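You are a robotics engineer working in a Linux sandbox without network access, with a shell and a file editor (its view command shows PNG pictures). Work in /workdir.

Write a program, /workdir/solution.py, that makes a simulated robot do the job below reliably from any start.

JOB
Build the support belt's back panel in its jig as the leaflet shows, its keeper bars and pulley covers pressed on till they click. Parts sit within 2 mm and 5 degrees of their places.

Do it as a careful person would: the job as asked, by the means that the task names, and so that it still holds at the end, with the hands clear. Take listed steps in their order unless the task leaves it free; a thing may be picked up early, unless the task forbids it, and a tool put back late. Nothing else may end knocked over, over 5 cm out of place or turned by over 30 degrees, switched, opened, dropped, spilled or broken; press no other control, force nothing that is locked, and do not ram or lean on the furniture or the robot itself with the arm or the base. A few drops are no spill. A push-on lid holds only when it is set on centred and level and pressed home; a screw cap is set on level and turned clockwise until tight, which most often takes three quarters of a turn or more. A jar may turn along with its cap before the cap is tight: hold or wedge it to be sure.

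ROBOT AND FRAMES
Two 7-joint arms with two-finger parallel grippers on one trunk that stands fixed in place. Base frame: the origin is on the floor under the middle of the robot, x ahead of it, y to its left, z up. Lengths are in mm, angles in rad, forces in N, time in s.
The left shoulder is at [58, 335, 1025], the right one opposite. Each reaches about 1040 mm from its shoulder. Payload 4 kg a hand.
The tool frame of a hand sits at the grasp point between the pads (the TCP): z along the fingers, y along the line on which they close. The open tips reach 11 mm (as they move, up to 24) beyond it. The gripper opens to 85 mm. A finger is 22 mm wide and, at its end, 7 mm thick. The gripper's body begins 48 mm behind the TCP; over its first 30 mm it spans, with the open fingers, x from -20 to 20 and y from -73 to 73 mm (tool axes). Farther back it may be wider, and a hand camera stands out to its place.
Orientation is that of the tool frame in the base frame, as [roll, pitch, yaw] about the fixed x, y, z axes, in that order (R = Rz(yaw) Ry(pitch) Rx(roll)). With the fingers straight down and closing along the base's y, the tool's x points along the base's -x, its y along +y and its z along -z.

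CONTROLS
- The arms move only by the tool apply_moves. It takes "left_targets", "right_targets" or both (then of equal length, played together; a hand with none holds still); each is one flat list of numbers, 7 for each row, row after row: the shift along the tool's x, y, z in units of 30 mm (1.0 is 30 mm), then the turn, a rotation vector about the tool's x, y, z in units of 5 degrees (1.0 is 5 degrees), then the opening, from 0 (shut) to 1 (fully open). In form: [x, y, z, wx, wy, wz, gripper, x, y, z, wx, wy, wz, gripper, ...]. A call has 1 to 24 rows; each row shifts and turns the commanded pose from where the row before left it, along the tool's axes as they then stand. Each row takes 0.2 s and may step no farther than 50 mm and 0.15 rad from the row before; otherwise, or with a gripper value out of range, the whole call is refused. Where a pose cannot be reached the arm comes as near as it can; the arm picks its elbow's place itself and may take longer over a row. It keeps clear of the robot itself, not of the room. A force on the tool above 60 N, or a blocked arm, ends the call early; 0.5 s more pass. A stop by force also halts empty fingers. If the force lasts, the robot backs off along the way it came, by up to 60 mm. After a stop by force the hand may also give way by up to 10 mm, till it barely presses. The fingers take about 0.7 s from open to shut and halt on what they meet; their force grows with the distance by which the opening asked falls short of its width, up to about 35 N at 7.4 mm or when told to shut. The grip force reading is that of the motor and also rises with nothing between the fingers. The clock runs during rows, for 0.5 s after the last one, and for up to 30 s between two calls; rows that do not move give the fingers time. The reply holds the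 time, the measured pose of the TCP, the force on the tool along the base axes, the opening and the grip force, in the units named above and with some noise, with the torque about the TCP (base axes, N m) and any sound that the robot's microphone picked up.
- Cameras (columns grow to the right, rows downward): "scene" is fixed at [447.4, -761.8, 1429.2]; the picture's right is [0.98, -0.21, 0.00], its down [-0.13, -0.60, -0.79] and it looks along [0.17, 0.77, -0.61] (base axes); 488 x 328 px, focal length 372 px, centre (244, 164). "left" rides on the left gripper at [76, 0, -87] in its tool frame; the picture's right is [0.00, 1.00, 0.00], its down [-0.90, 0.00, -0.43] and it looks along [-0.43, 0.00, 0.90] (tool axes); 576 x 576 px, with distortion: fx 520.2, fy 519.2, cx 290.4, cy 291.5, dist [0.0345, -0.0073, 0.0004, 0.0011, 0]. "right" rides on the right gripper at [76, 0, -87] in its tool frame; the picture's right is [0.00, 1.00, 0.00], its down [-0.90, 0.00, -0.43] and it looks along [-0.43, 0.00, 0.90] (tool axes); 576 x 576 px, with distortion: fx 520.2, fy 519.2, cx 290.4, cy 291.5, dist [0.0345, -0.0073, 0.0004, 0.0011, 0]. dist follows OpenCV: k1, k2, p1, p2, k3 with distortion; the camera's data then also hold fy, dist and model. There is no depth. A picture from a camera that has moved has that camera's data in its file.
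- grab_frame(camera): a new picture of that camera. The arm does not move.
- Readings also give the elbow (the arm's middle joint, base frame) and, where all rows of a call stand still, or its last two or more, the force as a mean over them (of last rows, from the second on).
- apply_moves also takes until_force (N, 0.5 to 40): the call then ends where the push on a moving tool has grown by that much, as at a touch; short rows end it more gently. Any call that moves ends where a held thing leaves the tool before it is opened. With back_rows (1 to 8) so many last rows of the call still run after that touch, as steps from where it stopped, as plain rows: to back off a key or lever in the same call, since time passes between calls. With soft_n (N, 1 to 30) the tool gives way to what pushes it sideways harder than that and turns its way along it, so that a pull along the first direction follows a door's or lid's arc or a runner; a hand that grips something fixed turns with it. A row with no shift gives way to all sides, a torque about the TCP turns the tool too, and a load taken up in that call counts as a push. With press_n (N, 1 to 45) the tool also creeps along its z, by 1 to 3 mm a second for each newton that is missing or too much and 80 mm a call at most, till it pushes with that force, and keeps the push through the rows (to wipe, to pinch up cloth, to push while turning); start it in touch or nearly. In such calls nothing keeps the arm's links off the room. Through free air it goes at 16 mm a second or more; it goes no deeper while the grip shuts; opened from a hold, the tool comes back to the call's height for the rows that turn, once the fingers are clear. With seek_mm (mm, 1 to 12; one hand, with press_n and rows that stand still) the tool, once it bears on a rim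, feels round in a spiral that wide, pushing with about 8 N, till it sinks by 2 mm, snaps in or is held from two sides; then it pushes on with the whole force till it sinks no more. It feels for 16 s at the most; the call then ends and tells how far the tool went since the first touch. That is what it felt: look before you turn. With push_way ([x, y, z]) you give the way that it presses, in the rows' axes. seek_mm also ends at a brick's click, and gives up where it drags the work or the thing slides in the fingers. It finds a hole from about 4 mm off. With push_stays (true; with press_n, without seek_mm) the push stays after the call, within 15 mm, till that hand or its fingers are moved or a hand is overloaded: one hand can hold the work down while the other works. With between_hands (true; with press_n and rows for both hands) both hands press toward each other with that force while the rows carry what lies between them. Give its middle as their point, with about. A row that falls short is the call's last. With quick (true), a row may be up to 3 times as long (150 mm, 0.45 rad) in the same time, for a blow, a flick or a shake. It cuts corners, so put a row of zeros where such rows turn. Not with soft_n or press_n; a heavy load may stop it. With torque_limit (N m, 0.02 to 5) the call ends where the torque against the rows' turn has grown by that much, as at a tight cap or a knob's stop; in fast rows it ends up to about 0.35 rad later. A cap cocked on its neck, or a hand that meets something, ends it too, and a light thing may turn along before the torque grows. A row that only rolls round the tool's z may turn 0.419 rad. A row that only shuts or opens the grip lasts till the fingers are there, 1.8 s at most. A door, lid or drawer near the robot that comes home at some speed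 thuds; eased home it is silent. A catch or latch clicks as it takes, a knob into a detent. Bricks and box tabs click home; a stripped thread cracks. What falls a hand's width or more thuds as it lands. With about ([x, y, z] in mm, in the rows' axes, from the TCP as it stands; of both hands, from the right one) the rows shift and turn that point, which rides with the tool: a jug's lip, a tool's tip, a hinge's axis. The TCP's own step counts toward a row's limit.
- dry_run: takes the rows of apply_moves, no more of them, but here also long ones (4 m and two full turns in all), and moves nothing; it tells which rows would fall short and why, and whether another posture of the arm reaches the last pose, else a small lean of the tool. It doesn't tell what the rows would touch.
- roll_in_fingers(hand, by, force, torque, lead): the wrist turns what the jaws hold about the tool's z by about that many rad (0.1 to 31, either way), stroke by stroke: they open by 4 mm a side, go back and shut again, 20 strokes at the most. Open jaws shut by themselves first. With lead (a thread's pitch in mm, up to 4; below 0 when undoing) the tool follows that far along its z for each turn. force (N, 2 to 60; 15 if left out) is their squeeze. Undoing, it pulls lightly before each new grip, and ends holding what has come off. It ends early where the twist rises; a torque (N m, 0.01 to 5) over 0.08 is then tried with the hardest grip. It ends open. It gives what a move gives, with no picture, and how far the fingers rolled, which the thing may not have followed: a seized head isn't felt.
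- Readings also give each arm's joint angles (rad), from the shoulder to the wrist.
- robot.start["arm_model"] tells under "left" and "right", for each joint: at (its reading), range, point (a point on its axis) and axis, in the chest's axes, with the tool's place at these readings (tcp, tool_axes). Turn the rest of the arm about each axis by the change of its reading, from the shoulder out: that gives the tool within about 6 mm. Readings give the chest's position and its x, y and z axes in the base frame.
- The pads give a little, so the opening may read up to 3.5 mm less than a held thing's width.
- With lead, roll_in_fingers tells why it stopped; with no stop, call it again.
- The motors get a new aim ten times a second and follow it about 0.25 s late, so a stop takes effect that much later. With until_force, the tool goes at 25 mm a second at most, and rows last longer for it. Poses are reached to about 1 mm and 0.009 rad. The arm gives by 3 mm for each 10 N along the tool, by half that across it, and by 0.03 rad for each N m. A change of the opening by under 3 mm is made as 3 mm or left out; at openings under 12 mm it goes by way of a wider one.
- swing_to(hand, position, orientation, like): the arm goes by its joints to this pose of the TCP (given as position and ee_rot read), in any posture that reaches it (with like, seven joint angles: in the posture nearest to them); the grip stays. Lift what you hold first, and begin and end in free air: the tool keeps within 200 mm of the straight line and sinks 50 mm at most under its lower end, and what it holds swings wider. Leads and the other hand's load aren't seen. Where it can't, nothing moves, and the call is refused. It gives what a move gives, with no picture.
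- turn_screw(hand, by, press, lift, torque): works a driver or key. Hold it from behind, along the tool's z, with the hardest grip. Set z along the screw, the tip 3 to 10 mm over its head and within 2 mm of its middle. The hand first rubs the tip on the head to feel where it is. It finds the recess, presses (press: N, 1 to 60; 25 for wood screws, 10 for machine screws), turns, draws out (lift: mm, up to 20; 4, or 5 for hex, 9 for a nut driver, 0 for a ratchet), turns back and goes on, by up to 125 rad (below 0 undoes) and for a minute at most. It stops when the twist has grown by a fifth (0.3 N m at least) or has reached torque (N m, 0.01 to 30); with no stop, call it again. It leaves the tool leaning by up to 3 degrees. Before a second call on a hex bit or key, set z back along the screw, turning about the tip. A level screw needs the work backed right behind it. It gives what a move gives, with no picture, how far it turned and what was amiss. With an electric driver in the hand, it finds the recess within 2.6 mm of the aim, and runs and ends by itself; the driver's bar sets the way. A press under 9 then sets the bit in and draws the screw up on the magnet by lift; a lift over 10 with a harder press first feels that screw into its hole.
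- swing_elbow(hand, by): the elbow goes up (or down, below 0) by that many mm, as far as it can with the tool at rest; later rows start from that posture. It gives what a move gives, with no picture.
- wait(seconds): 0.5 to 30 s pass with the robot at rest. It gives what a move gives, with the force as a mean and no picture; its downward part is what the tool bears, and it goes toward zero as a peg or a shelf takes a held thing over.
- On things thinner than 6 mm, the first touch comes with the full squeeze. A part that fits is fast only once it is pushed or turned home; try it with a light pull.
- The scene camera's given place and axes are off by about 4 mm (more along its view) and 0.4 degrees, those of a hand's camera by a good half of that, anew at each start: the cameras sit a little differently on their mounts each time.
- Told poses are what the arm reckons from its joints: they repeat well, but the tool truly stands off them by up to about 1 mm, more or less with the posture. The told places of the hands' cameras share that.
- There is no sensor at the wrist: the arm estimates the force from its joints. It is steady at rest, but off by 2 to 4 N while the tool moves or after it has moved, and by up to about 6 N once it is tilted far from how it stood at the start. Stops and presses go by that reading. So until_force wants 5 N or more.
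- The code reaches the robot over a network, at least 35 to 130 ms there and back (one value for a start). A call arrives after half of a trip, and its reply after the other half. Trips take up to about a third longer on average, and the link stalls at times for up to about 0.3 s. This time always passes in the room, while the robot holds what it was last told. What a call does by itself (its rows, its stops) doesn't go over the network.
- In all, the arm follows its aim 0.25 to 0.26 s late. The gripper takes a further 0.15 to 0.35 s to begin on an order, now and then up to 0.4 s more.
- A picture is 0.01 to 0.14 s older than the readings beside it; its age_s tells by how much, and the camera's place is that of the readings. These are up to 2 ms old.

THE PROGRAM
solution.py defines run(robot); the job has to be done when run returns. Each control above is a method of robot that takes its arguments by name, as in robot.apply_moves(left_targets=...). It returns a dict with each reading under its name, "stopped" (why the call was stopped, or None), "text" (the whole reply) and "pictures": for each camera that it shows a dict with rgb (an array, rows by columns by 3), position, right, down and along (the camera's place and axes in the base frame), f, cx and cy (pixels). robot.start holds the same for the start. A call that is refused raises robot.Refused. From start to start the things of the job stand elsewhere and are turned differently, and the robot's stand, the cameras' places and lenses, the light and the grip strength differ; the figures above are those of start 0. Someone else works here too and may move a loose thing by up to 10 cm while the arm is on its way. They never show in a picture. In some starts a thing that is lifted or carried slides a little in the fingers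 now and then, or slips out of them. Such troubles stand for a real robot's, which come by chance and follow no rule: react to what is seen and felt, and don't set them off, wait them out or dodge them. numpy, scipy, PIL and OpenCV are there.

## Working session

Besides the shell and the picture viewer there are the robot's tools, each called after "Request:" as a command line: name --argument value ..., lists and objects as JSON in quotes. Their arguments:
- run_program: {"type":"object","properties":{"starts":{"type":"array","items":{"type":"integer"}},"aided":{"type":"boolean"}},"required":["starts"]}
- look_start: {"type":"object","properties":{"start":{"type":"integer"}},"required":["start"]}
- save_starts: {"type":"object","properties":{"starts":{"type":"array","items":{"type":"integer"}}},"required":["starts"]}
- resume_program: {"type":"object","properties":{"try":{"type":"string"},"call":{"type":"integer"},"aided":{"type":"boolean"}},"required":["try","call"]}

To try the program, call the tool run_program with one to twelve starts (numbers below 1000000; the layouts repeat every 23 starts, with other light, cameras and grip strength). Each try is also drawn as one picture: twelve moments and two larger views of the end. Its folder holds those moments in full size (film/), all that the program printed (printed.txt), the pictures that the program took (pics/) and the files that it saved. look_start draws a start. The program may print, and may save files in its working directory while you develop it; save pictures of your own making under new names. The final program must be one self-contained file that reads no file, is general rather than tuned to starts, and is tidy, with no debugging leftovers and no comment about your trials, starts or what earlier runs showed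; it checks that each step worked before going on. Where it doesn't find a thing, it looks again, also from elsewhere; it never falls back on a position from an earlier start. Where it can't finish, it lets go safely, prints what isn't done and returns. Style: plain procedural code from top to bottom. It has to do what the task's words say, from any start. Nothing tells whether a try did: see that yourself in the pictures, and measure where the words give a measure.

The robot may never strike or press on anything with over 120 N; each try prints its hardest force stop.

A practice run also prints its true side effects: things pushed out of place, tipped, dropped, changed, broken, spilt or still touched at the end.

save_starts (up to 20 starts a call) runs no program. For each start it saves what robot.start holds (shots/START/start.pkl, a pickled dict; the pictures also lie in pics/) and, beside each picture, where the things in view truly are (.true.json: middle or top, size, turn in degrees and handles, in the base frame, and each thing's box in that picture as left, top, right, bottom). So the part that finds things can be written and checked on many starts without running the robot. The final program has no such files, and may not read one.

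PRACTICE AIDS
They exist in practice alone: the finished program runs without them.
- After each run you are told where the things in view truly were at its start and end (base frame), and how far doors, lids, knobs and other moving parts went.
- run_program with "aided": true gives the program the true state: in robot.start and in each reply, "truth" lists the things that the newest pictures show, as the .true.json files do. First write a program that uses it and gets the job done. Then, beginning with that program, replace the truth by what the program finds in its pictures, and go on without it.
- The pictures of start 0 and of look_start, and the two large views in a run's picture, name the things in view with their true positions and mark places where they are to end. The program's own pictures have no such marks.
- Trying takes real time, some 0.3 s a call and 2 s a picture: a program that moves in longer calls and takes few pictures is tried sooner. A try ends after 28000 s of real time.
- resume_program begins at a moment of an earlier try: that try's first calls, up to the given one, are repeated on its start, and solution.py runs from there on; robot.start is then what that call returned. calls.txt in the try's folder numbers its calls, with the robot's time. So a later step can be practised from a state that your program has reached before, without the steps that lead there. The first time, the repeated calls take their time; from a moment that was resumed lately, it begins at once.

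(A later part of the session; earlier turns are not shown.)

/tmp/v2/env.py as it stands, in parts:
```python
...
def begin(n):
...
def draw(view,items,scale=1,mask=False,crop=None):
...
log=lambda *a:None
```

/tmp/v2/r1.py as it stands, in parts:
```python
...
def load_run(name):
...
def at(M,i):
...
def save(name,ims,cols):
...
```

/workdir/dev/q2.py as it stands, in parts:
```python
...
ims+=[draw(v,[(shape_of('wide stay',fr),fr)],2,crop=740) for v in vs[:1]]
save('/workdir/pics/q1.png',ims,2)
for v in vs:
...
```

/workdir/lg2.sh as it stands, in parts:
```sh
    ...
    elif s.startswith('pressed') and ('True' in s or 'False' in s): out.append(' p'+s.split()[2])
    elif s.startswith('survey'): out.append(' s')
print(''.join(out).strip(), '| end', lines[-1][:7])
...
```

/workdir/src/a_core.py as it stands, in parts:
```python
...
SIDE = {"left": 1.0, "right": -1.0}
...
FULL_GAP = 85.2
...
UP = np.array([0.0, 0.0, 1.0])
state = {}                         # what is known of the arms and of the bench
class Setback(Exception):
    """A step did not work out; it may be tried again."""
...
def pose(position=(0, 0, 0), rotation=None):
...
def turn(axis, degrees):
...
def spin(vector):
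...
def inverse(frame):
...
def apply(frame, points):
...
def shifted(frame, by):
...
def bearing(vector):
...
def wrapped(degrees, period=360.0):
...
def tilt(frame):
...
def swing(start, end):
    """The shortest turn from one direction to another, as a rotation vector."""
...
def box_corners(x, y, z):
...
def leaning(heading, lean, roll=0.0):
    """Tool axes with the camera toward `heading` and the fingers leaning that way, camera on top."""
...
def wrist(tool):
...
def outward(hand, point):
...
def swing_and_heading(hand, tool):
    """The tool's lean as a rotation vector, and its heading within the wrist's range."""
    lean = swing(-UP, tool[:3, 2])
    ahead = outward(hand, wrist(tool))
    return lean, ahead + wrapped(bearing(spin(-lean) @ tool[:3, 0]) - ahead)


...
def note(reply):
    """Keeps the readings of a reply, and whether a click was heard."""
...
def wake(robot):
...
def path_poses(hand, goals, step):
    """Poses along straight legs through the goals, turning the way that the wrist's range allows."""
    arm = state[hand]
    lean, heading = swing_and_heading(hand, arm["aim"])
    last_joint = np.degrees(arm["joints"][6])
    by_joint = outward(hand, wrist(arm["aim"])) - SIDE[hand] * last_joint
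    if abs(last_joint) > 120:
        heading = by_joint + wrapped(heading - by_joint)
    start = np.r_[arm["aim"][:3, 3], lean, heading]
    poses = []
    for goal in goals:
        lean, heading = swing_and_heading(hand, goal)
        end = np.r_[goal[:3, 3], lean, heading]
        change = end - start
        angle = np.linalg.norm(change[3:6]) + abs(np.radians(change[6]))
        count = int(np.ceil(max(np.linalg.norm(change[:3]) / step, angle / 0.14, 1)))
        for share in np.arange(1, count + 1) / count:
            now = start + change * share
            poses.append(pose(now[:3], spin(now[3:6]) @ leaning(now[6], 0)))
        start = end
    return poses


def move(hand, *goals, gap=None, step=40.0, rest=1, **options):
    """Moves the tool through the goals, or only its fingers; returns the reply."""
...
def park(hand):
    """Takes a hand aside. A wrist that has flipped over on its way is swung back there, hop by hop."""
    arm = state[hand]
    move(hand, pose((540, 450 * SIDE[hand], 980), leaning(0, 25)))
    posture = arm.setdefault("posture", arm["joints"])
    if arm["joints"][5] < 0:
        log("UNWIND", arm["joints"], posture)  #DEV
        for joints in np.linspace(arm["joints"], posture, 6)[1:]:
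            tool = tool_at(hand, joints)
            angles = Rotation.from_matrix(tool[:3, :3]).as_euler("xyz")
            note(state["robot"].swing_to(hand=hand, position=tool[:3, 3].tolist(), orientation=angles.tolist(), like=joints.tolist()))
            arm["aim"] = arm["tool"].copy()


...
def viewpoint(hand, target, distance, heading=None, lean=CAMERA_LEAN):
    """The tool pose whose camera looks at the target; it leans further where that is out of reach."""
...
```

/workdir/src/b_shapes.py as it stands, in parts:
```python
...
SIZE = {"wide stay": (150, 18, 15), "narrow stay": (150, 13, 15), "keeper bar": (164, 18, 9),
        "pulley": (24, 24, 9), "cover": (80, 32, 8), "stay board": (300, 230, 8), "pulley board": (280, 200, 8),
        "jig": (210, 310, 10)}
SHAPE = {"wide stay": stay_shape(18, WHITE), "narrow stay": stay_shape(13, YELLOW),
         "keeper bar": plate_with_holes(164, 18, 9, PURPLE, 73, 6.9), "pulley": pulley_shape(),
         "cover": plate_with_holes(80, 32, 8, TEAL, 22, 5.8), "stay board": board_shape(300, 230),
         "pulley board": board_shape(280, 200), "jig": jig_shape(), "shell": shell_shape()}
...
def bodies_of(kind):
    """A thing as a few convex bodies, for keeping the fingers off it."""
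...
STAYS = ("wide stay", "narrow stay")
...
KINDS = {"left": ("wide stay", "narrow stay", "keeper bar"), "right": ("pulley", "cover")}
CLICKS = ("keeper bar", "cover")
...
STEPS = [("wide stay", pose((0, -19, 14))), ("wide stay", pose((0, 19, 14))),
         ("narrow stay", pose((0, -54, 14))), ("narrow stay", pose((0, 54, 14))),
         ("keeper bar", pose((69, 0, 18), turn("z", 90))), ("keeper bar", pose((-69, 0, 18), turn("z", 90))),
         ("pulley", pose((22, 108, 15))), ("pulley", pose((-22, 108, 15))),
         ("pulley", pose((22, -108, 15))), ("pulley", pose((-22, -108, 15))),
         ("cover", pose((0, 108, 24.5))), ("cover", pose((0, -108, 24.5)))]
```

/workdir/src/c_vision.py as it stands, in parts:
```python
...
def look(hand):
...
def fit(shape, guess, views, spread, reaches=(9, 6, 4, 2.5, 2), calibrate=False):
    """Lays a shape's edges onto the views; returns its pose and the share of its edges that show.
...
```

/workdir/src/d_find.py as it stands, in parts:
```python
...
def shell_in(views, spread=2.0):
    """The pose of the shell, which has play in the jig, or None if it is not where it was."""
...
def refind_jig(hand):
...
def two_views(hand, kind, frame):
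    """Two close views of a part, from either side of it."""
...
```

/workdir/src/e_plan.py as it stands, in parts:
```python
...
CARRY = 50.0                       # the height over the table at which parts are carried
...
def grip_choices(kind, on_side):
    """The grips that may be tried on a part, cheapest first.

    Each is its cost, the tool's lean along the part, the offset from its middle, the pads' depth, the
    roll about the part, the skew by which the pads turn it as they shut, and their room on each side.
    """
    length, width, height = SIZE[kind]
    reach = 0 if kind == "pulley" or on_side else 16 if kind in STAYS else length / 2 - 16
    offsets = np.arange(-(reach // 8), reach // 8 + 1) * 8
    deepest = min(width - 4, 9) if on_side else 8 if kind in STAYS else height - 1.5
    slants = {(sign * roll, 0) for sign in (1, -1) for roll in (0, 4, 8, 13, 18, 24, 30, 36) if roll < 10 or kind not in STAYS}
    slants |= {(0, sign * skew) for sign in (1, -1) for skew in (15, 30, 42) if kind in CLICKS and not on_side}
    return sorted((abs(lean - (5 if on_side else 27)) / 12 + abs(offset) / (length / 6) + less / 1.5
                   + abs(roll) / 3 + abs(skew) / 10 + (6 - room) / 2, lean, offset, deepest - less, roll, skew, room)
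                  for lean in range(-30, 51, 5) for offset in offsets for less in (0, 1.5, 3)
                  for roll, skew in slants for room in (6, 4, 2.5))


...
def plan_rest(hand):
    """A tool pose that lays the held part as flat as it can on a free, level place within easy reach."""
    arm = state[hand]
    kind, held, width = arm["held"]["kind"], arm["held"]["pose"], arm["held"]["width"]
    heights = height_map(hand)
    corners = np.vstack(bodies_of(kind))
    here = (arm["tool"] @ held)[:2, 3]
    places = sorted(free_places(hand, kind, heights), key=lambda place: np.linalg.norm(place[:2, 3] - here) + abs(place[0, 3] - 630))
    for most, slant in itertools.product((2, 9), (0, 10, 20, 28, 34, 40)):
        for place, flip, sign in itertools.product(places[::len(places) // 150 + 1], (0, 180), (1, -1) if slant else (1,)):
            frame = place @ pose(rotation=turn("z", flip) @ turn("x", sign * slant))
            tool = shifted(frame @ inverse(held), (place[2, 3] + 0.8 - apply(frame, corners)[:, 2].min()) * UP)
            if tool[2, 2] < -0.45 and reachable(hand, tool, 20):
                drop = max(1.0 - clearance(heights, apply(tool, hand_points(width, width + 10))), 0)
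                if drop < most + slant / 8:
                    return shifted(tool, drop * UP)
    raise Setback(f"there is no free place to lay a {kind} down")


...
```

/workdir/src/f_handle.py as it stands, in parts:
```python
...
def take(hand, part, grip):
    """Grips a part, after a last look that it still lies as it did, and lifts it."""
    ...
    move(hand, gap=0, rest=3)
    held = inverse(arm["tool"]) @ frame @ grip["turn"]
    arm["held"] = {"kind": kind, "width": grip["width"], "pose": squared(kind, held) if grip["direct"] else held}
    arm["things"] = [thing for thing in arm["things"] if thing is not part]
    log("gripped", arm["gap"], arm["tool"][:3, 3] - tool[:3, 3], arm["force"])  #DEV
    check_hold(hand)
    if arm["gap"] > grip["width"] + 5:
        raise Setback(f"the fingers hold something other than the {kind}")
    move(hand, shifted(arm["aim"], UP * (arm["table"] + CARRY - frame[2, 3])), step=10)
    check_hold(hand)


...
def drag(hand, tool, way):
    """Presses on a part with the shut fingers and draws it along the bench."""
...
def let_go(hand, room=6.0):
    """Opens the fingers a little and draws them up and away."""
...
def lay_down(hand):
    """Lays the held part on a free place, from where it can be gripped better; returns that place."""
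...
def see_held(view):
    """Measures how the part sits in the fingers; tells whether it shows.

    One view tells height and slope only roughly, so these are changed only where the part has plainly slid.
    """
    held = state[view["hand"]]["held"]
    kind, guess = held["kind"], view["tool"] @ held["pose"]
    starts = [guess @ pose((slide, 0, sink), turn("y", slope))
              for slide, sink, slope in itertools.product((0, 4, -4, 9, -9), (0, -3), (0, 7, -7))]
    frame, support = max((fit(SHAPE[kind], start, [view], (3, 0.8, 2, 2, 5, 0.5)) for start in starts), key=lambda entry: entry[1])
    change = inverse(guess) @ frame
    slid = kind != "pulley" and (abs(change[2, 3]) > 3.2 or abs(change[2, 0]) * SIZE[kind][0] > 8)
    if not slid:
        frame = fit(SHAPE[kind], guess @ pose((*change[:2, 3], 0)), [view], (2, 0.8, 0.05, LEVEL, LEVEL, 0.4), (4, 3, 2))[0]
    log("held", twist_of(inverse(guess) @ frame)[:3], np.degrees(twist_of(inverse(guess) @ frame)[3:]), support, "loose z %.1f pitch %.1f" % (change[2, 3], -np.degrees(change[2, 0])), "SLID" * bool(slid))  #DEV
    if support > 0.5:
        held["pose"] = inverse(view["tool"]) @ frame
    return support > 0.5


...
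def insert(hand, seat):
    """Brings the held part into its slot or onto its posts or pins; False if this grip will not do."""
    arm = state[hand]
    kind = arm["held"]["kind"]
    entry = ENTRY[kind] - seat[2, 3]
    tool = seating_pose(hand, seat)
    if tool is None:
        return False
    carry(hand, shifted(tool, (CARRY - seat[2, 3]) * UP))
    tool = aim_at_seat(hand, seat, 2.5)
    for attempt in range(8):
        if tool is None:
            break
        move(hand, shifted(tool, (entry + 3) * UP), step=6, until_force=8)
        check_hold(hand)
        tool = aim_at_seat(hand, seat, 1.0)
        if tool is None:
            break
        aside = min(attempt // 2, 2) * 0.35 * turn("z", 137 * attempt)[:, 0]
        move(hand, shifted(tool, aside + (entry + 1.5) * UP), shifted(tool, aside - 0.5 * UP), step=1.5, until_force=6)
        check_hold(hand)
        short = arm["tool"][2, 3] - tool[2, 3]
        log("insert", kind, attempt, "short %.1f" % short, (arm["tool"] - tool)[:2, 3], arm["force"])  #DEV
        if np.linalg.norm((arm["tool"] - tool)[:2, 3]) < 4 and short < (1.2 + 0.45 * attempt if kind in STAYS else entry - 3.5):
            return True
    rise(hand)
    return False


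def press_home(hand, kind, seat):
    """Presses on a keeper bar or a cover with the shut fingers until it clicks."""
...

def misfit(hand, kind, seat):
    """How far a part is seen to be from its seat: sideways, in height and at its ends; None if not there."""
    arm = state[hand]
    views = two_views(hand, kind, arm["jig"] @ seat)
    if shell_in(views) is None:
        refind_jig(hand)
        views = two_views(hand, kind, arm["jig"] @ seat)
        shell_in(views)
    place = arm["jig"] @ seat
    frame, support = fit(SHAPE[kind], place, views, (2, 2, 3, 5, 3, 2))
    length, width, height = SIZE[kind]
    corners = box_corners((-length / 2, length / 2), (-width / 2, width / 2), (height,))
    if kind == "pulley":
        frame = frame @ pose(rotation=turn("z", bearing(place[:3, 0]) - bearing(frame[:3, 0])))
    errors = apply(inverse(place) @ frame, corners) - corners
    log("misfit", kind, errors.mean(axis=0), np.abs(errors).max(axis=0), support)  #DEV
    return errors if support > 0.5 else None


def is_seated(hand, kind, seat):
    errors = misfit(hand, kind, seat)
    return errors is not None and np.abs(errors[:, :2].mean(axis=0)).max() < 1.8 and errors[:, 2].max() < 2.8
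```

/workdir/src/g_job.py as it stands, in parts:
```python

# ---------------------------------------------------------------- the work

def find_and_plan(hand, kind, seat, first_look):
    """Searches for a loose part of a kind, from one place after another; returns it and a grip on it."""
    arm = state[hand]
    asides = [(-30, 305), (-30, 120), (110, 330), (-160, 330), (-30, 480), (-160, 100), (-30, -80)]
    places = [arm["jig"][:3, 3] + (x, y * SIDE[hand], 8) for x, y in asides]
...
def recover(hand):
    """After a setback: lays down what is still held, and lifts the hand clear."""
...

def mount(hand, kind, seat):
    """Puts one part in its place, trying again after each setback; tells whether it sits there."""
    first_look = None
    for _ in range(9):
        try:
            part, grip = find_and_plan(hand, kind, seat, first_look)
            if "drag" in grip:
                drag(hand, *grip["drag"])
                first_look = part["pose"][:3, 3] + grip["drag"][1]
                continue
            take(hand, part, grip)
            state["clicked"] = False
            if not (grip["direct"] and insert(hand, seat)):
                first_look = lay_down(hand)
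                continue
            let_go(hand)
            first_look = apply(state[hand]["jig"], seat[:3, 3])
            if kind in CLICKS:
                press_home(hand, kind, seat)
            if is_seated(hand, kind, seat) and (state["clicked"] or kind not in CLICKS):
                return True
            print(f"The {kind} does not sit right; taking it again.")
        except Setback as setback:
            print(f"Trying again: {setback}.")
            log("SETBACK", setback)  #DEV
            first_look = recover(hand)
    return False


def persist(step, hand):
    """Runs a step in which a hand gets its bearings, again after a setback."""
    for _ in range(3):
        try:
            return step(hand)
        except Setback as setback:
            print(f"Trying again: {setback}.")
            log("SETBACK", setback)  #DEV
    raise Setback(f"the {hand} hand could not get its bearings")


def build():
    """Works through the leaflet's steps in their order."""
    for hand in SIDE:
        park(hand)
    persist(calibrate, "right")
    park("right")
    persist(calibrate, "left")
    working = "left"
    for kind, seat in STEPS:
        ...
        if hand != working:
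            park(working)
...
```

```bash
cd /workdir && sed -i "s/    elif s.startswith('survey'): out.append(' s')/    elif s.startswith('survey'): out.append(' s')\n    elif s.split()[0] in ('DRAG','UNWIND','DETOUR','CHECK','REDO'): out.append(' %s#%s'%(s.split()[0],n))/" lg2.sh && ./lg2.sh 022_start1 022_start3 022_start4 022_start8 022_start14 | cut -c1-330
```

```text
## 022_start1
74#12 wide stay: s P(t0 dir) i2.3 i-0.1 M(-0.4 -0.2 -0.4|0.8 s0.93)
115#21 wide stay: s P(t0 dir) [#25 the wide stay no longer lies where it did] s P(t0 none) DRAG#28 s P(t0 none) DRAG#31 s P(t0 dir) i2.3 i0.5 M(-0.3 0.3 -0.3|0.9 s0.93)
213#40 narrow stay: s P(t0 dir) i0.5 M(0.1 -0.4 0.2|1.1 s0.95)
252#48 narrow stay: s P(t0 dir) i2.1 i0.2 M(-0.6 -0.3 -0.0|0.6 s0.94)
291#57 keeper bar: s P(t0 dir) SLID#62 lay#62 s P(t0 dir) i7.9 i8.0 i7.9 i8.0 i7.8 i8.1 i8.1 i7.7 lay#75 s P(t0 dir) i8.1 i7.9 i7.8 i8.0 i7.9 i7.9 i7.8 i7.9 lay#88 s P(t0 dir) i7.8 i7.9 i7.9 i8.1 i7.9 i8.0 i8.0 i7.8 lay#101 s P(t0 dir) i7.9 i8.2 i8.2 i8.1 i7.9 i8.3 i7.9 i7.8 lay#114 s P(t0 dir) i8.2 i8.3 i8.2 i8.1 i8.1 i8.2 i8.1
## 022_start3
71#12 wide stay: s P(t0 dir) i-0.4 M(0.2 0.6 -0.2|0.9 s0.92)
107#20 wide stay: s P(t0 dir) i0.6 M(0.3 0.3 -0.2|0.7 s0.93)
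143#28 narrow stay: s P(t0 dir) i2.9 i0.2 M(-0.5 -0.0 0.5|0.9 s0.95)
182#37 narrow stay: s P(t0 dir) i0.5 M(0.1 0.2 0.6|1.3 s0.94)
217#45 keeper bar: s P(t0 dir) i4.4 p22 <snap> p34 M(-0.1 0.0 1.6|2.2 s0.85)
268#53 keeper bar: s P(t10 dir) [#57 the keeper bar no longer lies where it did] s P(t0 stage) lay#61 UNWIND#61 s P(t0 dir) i1.7 <snap> p22 M(-0.0 0.2 1.0|1.2 s0.86)
391#70 pulley: s P(t0 dir) i14.2 i-0.4 M(0.2 -0.0 0.2|0.4 s0.76)
427#79 pulley: s P(t33 dir) i-0.6 M(0.3 0.4 1.3|1.9 s0.74)
465#87 pulley: s P(t0 dir) i-0.2 M(0.5 0.0 0.1|0.3 s0.75)
497#95 pulley: s P(t0 dir) i15.4 i0.1 M(0.5 0.1 0.1|0.2 s0.76)
532#104 cover: s P(t0 dir) i2.0 p22 <snap> p34 M(0.1 0.1 1.1|1.3 s0.83)
575#112 cover: s P(t0 dir) i1.0 p22 <snap> p34 M(0.1 -0.1 1.1|1.3 s0.84) | end  624.2 
## 022_start4
71#12 wide stay: s P(t0 dir) i0.0 M(-0.3 -0.4 -0.0|0.3 s0.93)
108#20 wide stay: s P(t0 dir) i-0.1 M(-0.1 -0.1 -0.1|0.3 s0.93)
142#28 narrow stay: s P(t0 dir) i-0.1 M(0.3 -0.2 0.7|0.8 s0.95)
178#36 narrow stay: s P(t0 dir) i0.1 M(-0.1 -0.0 0.5|0.8 s0.94)
212#44 keeper bar: s P(t0 dir) [#48 the keeper bar is not between the fingers] s P(t62 none) DRAG#51 s P(t90 stage) lay#55 s P(t89 stage) lay#59 UNWIND#59 s P(t91 stage) lay#63 s P(t0 dir) i3.2 <snap> p22 M(0.4 -0.1 1.7|1.8 s0.84)
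433#71 keeper bar: s P(t0 dir) [#75 the keeper bar is not between the fingers] s P(t0 dir) lay#80 s P(t0 dir) i6.3 i6.4 i1.7 <snap> p22 M(0.1 0.1 1.1|1.2 s0.85)
555#91 pulley: s P(t0 dir) i15.8 i-0.0 M(0.6 0.1 1.9|2.0 s0.75)
594#100 pulley: s P(t0 dir) i0.3 M(0.1 0.4 2.6|2.7 s0.75)
629#108 pulley: s P(t0 dir) i-0.5 M(-0.0 0.2 1.7|1.9 s0.73)
659#116 pulley: s P(t0 dir) i-0.2 M(0.2 0.3 0.8|1.1 s0.74)
689#124 cover: s P(t0 dir) i1.7 <snap> p22 M(0.1 0.3 1.2|1.7 s0.80)
733#132 cover: s P(t0 dir) i0.9 p22 <snap> p34 M(0.1 -0.0 1.4|1.9 s0.82) | end  774.2 
## 022_start8
72#12 wide stay: s P(t0 dir) i-0.4 M(0.0 -0.3 0.1|0.1 s0.89)
110#20 wide stay: s P(t0 dir) i-0.0 M(0.4 0.0 -0.0|0.1 s0.89)
146#28 narrow stay: s P(t0 dir) SLID#34 lay#34 s P(t0 dir) SLID#40 lay#40 s P(t0 dir) i0.3 M(0.0 0.1 0.7|1.1 s0.91)
266#48 narrow stay: s P(t0 dir) i4.2 i4.4 i-0.6 M(-0.1 -0.2 0.8|1.3 s0.91)
310#58 keeper bar: s P(t41 stage) lay#62 s P(t0 dir) [#66 the keeper bar is not between the fingers] s P(t90 stage) lay#70 s P(t91 stage) lay#74 s P(t90 stage) lay#78 s P(t89 stage) lay#82 s P(t89 stage) lay#86 s P(t90 stage) lay#90 s P(t89 stage) lay#94 | end  591.8 
## 022_start14
72#12 wide stay: s P(t0 dir) i0.1 M(0.1 0.5 -0.4|1.3 s0.94)
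110#20 wide stay: s P(t90 stage) lay#24 s P(t0 dir) i5.4 i3.1 i0.6 M(0.3 -0.0 -0.5|1.1 s0.94)
184#34 narrow stay: s P(t0 dir) i0.5 M(-0.2 -0.5 0.3|0.9 s0.95)
222#42 narrow stay: s P(t0 dir) i0.3 M(0.2 0.2 -0.0|1.0 s0.96)
257#50 keeper bar: s P(t0 dir) i4.0 <snap> p22 M(0.3 -0.1 1.4|1.7 s0.89)
309#58 keeper bar: s P(t0 dir) i1.7 <snap> p22 M(-0.0 0.0 1.5|1.8 s0.87)
365#67 pulley: s P(t37 dir) [#71 the pulley is not between the fingers] s P(t35 stage) lay#75 s P(t0 dir) i15.3 i-0.5 M(0.2 -0.2 1.1|1.1 s0.76)
454#84 pulley: s P(t0 dir) i0.4 M(0.5 0.1 1.5|1.5 s0.80)
488#92 pulley: s P(t0 dir) i-0.2 M(0.3 -0.3 0.9|1.2 s0.76)
523#100 pulley: s P(t0 dir) i15.0 i0.2 M(0.8 -0.1 1.2|1.4 s0.80)
557#109 cover: s P(t0 dir) i1.9 p22 <snap> p34 M(0.1 0.4 1.2|2.1 s0.72)
601#117 cover: s P(t0 dir) i1.2 <snap> p22 M(0.1 0.2 1.5|2.6 s0.73) | end  643.6 
```

```bash
cd /workdir && awk '/#(5[7-9]|6[0-9]) /' runs/022_start1/log.txt | grep -v "survey" | cut -c1-200 | head -30; echo; awk '/#(3[1-9]|40|6[5-9]|7[0-4]) /' runs/022_start8/log.txt | grep -v "survey" | cut -c1-200
```

```text
 291.3 #57 misfit narrow stay [-0.59 -0.32 -0.03] [0.6  0.42 0.61] 0.94
 291.3 #57 ===== keeper bar [69.  0. 18.]
 302.9 #60 part [790.71 355.47 747.66] 79.92 0.00 (7.05 True 30 [ 0.57 -0.   -0.82 -8.1   0.   27.56])
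 311.4 #61 hover [ 0.27 -0.54 -0.08] [0.02 0.05 0.06] 0.93
 316.2 #61 gripped 18.00 [ 0.33 -0.76  0.18] [-0.5  1.2  0.1]
 326.9 #62 held [-1.91  1.19 -3.5 ] [-1.43 -5.39  0.18] 0.09 loose z -3.5 pitch -5.4 SLID
 326.9 #62 lay down [630.38   9.55 740.46] 0.00
 350.6 #65 part [630.59   8.26 739.66] -84.86 0.00 (6.93 True 30 [ 0.57 -0.   -0.82 -8.1   0.   27.56])
 359.4 #66 hover [-0.12 -0.01 -0.14] [ 0.01  0.03 -0.04] 0.90
 364.5 #66 gripped 18.00 [ 0.05 -0.15  0.38] [ 3.4 -0.5  2.9]
 369.1 #67 held [-0.25 -0.56 -0.  ] [0.   0.   0.02] 0.89 loose z -0.5 pitch -0.3 
 369.1 #67 shell [766.56   4.4  739.61] 0.14 [-3.36 -0.18  0.1 ]
 371.1 #68 held [-0.01  0.03  0.  ] [ 0.   -0.    0.01] 0.88 loose z 0.3 pitch -0.2 
 371.1 #68 shell [766.38   4.38 739.59] 0.35 [-0.18 -0.02 -0.02]
 373.8 #68   move left [829.7  11.6 794.9] off [ 0.61 -0.86  8.41] stopped in row 9 (left hand): the force on the tool changed by as much as was asked; the c
 373.8 #68 insert keeper bar 0 short 7.9 [ 0.61 -0.86] [1.5 2.4 1.8]
 374.8 #69 held [-0.77 -0.05 -0.01] [ 0.   0.  -0.1] 0.89 loose z -0.1 pitch 1.0 
 374.8 #69 shell [766.53   4.37 739.49] 0.37 [ 0.15 -0.01 -0.1 ]
 377.6 #69   move left [830.2  11.2 794.9] off [ 0.91 -0.49  8.51] stopped in row 9 (left hand): the force on the tool changed by as much as was asked; the c
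 377.6 #69 insert keeper bar 1 short 8.0 [ 0.91 -0.49] [2.5 2.3 1.1]

 158.2 #31 part [634.05 226.32 747.55] 2.19 0.00 (0.41 True 25 [ 0.42 -0.   -0.91 -3.88  0.   33.58])
 160.6 #32 hover [-0.46  0.25 -0.02] [-0.   -0.02  0.04] 0.79
 165.1 #32 gripped 12.80 [-0.2  -0.51  0.37] [0.6 0.4 1.8]
 171.5 #33 held [-0.37  0.47  0.  ] [ 0.   -0.   -0.06] 0.95 loose z 1.7 pitch 0.2 
 171.5 #33 shell [719.7  -95.01 739.41] -0.15 [-0.47 -0.27 -0.05]
 173.8 #34 held [-1.09  0.07  0.41] [ 0.44 -3.36 -0.1 ] 0.95 loose z 0.4 pitch -3.4 SLID
 173.8 #34 shell [719.94 -94.79 739.46] -0.09 [0.24 0.22 0.05]
 175.2 #34 lay down [585.59 -89.95 740.35] 0.00
 198.5 #37 part [585.51 -91.41 739.55] -89.98 0.00 (0.60 True 25 [ 0.42 -0.   -0.91 -3.88  0.   33.58])
 201.5 #38 hover [ 0.    0.29 -0.07] [-0.   -0.    0.01] 0.83
 206.2 #38 gripped 12.80 [-0.1   0.33  0.17] [-0.6  1.2  0.5]
 212.4 #39 held [-0.24  0.4   0.  ] [ 0. -0. -0.] 0.95 loose z 2.1 pitch 0.7 
 212.4 #39 shell [719.92 -94.85 739.27] -0.11 [-0.02 -0.06 -0.18]
 214.6 #40 held [-1.1   0.07  0.5 ] [ 0.41 -3.1  -0.11] 0.95 loose z 0.5 pitch -3.1 SLID
 214.6 #40 shell [719.75 -94.93 739.63] -0.14 [-0.17 -0.08  0.36]
 216.1 #40 lay down [585.59 -90.19 740.35] 0.00
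 364.4 #65 part [627.53 230.15 747.55] 60.25 0.00 (5.36 True 30 [ 0.57 -0.   -0.82 -8.1  -0.   27.56])
 371.4 #66 hover [-0.66  0.37 -0.11] [-0.02  0.02  0.  ] 0.91
 376.3 #66 gripped 17.90 [-0.16  0.47 -0.21] [-0.2 -0.5  2.2]
 383.1 #66   move left [678.6  -0.4 817.8] off [-7.43 31.07 -0.07] stopped in row 22 (left hand): the held thing left the tool; the commanded pose is now the
 383.1 #66 SETBACK the keeper bar is not between the fingers
 396.7 #69 part [663.21  10.44 762.75] -162.68 90.43 (7.24 False 21 [-0.09 -1.   -0.    0.36 25.05  4.5 ])
 399.8 #70 hover [ 0.49  0.86 -0.07] [-0.01  0.11 -0.59] 0.85
 404.4 #70 gripped 9.30 [ 0.12 -0.14 -0.25] [-0.7  0.5  1.5]
 405.8 #70 lay down [583.79 -25.75 750.7 ] 34.00
 430.4 #73 part [596.02 -25.54 748.67] -90.43 90.61 (7.30 False 21 [ 0.09 -1.   -0.   -0.36 25.05  4.5 ])
 433.8 #74 hover [ 0.63 -0.45 -0.04] [-0.05 -0.03 -0.76] 0.88
 438.7 #74 gripped 9.00 [ 0.6  -1.17 -0.36] [0.  0.1 1.7]
 440.6 #74 lay down [631.79 118.25 759.13] 34.00
```

```bash
cd /workdir/dev && cat > show.py <<'EOF'
"""show.py RUN i j k ...: raw pictures with the held part drawn"""
from r1 import *
M=load_run(sys.argv[1]); ims=[]
for i in map(int,sys.argv[2:]):
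    v=at(M,i); a=state[v['hand']]
    items=[(SHAPE[a['held']['kind']],v['tool']@a['held']['pose'])] if a['held'] else []
    im=draw(v,items); cv2.putText(im,str(i),(5,20),0,0.7,(255,0,0),2); ims.append(im)
save('/workdir/pics/q1.png',ims,3 if len(ims)!=4 else 2)
EOF
python show.py 022_start1 60 61 62
```

```text
(no output)
```

View /workdir/pics/q1.png

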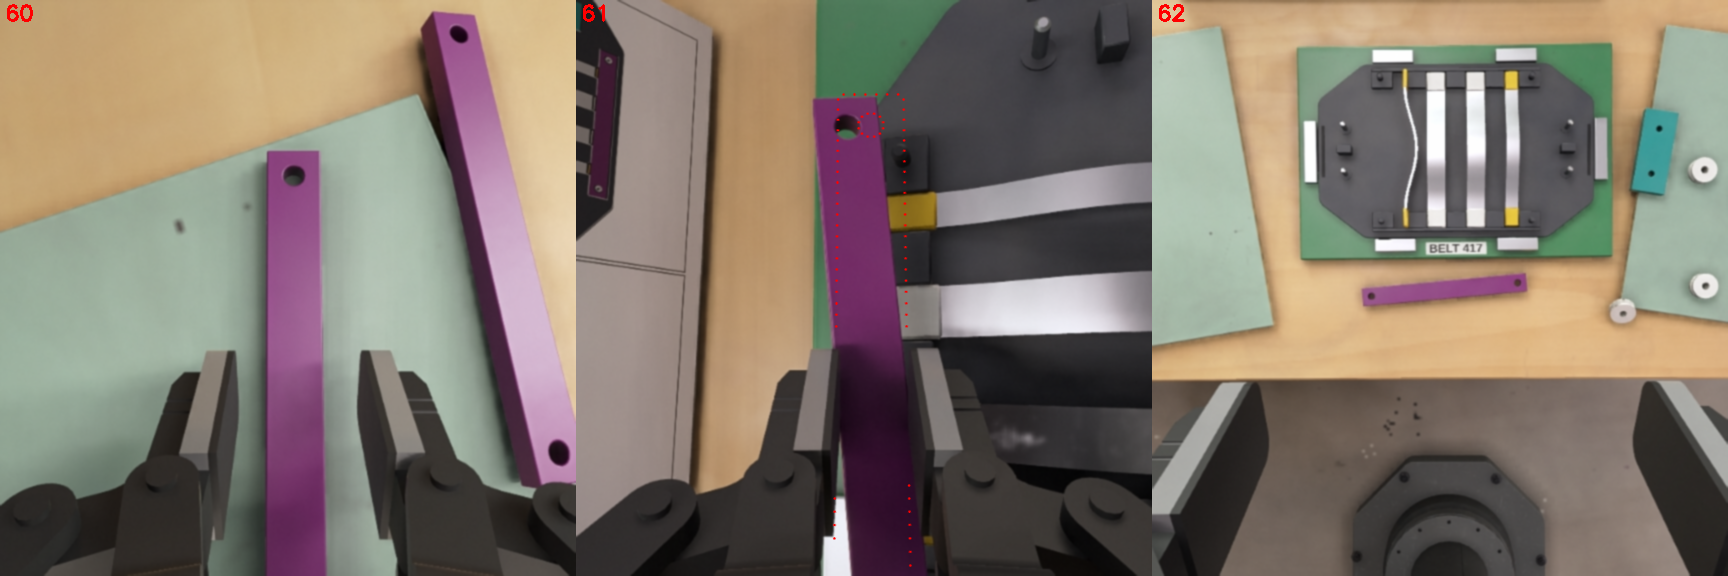

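```bash
cd /workdir && python - <<'EOF'
def sub(path, old, new, count=1):
    s=open(path).read()
    assert old in s, (path, old)
    open(path,'w').write(s.replace(old,new,count))
sub('src/a_core.py','''    """The tool's lean as a rotation vector, and its heading within the wrist's range."""
    lean = swing(-UP, tool[:3, 2])
    ahead = outward(hand, wrist(tool))
    return lean, ahead + wrapped(bearing(spin(-lean) @ tool[:3, 0]) - ahead)
''','''    """The tool's lean, as a rotation vector in its own axes, and its heading within the wrist's range."""
    lean = swing(-UP, tool[:3, 2])
    ahead = outward(hand, wrist(tool))
    return lean @ tool[:3, :3], ahead + wrapped(bearing(spin(-lean) @ tool[:3, 0]) - ahead)
''')
sub('src/a_core.py','''    """Poses along straight legs through the goals, turning the way that the wrist's range allows."""''',
'''    """Poses along straight legs through the goals; the lean turns with the heading, so a held part stays level."""''')
sub('src/a_core.py','spin(now[3:6]) @ leaning(now[6], 0)','leaning(now[6], 0) @ spin(now[3:6])')
sub('src/a_core.py','''            note(state["robot"].swing_to(hand=hand, position=tool[:3, 3].tolist(), orientation=angles.tolist(), like=joints.tolist()))
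            arm["aim"] = arm["tool"].copy()
''','''            try:
                note(robot.swing_to(hand=hand, position=tool[:3, 3].tolist(), orientation=angles.tolist(), like=joints.tolist()))
            except robot.Refused:
                log("REFUSED", joints)  #DEV
                continue
            arm["aim"] = arm["tool"].copy()
''')
sub('src/a_core.py','''hop by hop."""
    arm = state[hand]''','''hop by hop."""
    arm, robot = state[hand], state["robot"]''')
sub('src/e_plan.py','deepest = min(width - 4, 9) if on_side else 8 if kind in STAYS else height - 1.5','deepest = 8 if kind in STAYS else 6 if on_side else height - 1.5')
sub('src/e_plan.py','''    for most, slant in itertools.product((2, 9), (0, 10, 20, 28, 34, 40)):
''','''    toppling = np.degrees(np.arctan2(SIZE[kind][1], 0.9 * SIZE[kind][2]))
    for most, slant in itertools.product((1, 3, 6, 12), [angle for angle in (0, 10, 20, 27, 33, 40, 46, 52) if angle < toppling - 10]):
''')
sub('src/e_plan.py','if drop < most + slant / 8:','if drop < most:')
sub('src/f_handle.py','''    move(hand, shifted(arm["aim"], UP * (arm["table"] + CARRY - frame[2, 3])), step=10)
''','''    lowest = apply(frame, np.vstack(bodies_of(kind)))[:, 2].min()
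    move(hand, shifted(arm["aim"], UP * (arm["table"] + CARRY - lowest)), step=10)
''')
sub('src/f_handle.py','abs(change[2, 0]) * SIZE[kind][0] > 8)','abs(change[2, 0]) > np.radians(5))')
sub('src/f_handle.py','else entry - 3.5):','else entry - 2.8):')
s=open('src/f_handle.py').read()
i=s.index('def misfit(')
s=s[:i]+'''def is_seated(hand, kind, seat):
    """Whether a part is seen, from two sides, to sit in its place."""
    arm = state[hand]
    views = two_views(hand, kind, arm["jig"] @ seat)
    if shell_in(views) is None:
        refind_jig(hand)
        views = two_views(hand, kind, arm["jig"] @ seat)
        shell_in(views)
    place = arm["jig"] @ seat
    frame, support = fit(SHAPE[kind], place, views, (2, 2, 3, 5, 3, 2))
    length, width, height = SIZE[kind]
    corners = box_corners((-length / 2, length / 2), (-width / 2, width / 2), (height,))
    if kind == "pulley":
        frame = frame @ pose(rotation=turn("z", bearing(place[:3, 0]) - bearing(frame[:3, 0])))
    errors = apply(inverse(place) @ frame, corners) - corners
    log("misfit", kind, errors.mean(axis=0), np.abs(errors).max(axis=0), support)  #DEV
    return support > 0.5 and np.abs(errors[:, :2].mean(axis=0)).max() < 1.8 and errors[:, 2].max() < (2.5 if kind in STAYS else 4.5)
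'''
open('src/f_handle.py','w').write(s)

s=open('src/g_job.py').read()
i=s.index('def mount('); j=s.index('def persist(')
s=s[:i]+'''def review(hand):
    """Looks over the stays or pulleys that nothing holds down yet; one that is off its seat is to be done again."""
    arm = state[hand]
    clicked = [seat for kind, seat in state["done"] if kind in CLICKS and kind in KINDS[hand]]
    loose = [(kind, seat) for kind, seat in state["done"] if kind in KINDS[hand] and kind not in CLICKS
             and not any(kind in STAYS or abs(seat[1, 3] - lid[1, 3]) < 1 for lid in clicked)]
    if not loose:
        return
    move(hand, viewpoint(hand, arm["jig"][:3, 3], 340, 0), gap=FULL_GAP)
    view = look(hand)
    found = shell_in([view], 3.0) is not None
    for kind, seat in loose:
        place = arm["jig"] @ seat
        frame, support = fit(SHAPE[kind], place, [view], (1.5, 1.5, 0.3, 0.3, 0.3, 0.5), (4, 3, 2))
        log("review", kind, found, (frame - place)[:2, 3], support)  #DEV
        if not (found and support > 0.65 and np.linalg.norm((frame - place)[:2, 3]) < 1.6 or is_seated(hand, kind, seat)):
            print(f"A {kind} has left its seat.")
            log("REDO", kind)  #DEV
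            state["done"] = [step for step in state["done"] if step[1] is not seat]


def mount(hand, kind, seat):
    """One go at putting a part in its place. Where it only gets the part nearer to that, it notes where it lies."""
    arm = state[hand]
    part, grip = find_and_plan(hand, kind, seat, arm.pop("last_seen", None))
    if "drag" in grip:
        drag(hand, *grip["drag"])
        arm["last_seen"] = part["pose"][:3, 3] + grip["drag"][1]
        return
    take(hand, part, grip)
    state["clicked"] = False
    if not (grip["direct"] and insert(hand, seat)):
        arm["last_seen"] = lay_down(hand)
        return
    let_go(hand)
    if kind in CLICKS:
        press_home(hand, kind, seat)
    if is_seated(hand, kind, seat) and (state["clicked"] or kind not in CLICKS):
        state["done"].append((kind, seat))
    else:
        print(f"The {kind} does not sit right; taking it again.")
        arm["last_seen"] = apply(arm["jig"], seat[:3, 3])


'''+s[j:]
i=s.index('def build(')
s=s[:i]+'''def steps_left():
    return [(kind, seat) for kind, seat in STEPS if not any(seat is other for _, other in state["done"])]


def build():
    """Works through the leaflet's steps in their order, with several goes at each."""
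    for hand in SIDE:
        park(hand)
    persist(calibrate, "right")
    park("right")
    persist(calibrate, "left")
    working, most_done, goes = "left", 0, 0
    while steps_left():
        kind, seat = steps_left()[0]
        hand = "left" if kind in KINDS["left"] else "right"
        if hand != working:
            park(working)
            working = hand
            persist(refind_jig, hand)
        goes = 1 if len(state["done"]) > most_done else goes + 1
        most_done = max(most_done, len(state["done"]))
        if goes > MOST_GOES:
            raise Setback(f"a {kind} could not be mounted")
        if goes == 1: log("=====", kind, seat[:3, 3])  #DEV
        try:
            if kind in CLICKS or goes > 2:
                review(hand)
            mount(hand, *steps_left()[0])
        except Setback as setback:
            print(f"Trying again: {setback}.")
            log("SETBACK", setback)  #DEV
            state[hand]["last_seen"] = recover(hand)


def run(robot):
    wake(robot)
    try:
        build()
    except (Setback, robot.Refused) as reason:
        print(f"Stopping: {reason}.")
    for hand in SIDE:
        state[hand]["aim"] = state[hand]["tool"].copy()
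        if state[hand]["held"]:
            recover(hand)
        park(hand)
    missing = [kind for kind, _ in steps_left()]
    print("Not mounted: " + ", ".join(missing) + "." if missing else "The back panel is built.")
'''
s=s.replace('''the work

''','''the work

MOST_GOES = 12                     # at one step


''',1)
open('src/g_job.py','w').write(s)
EOF
./build.sh && cd dev && python - <<'EOF'
from env import *
begin(46)
arm=state['left']; arm['aim']=pose((790,355,790),leaning(80,35,4)); arm['joints']=np.zeros(7)
g=pose((830,10,810),leaning(-90,35,-8))
P=path_poses('left',[g],25); held=inverse(leaning(0,35) and 0 if False else pose(rotation=leaning(0,35)))
print(len(P), np.abs(P[-1]-g).max(), [round(tilt(p@held)) for p in P], np.abs(path_poses('left',[arm['aim']],25)[0]-arm['aim']).max())
EOF
```

```text
1508 solution.py
23 4.579669976578771e-16 [3, 2, 2, 2, 1, 1, 0, 0, 1, 1, 1, 2, 2, 3, 3, 4, 4, 4, 5, 5, 6, 6, 7] 3.885780586188048e-16
```

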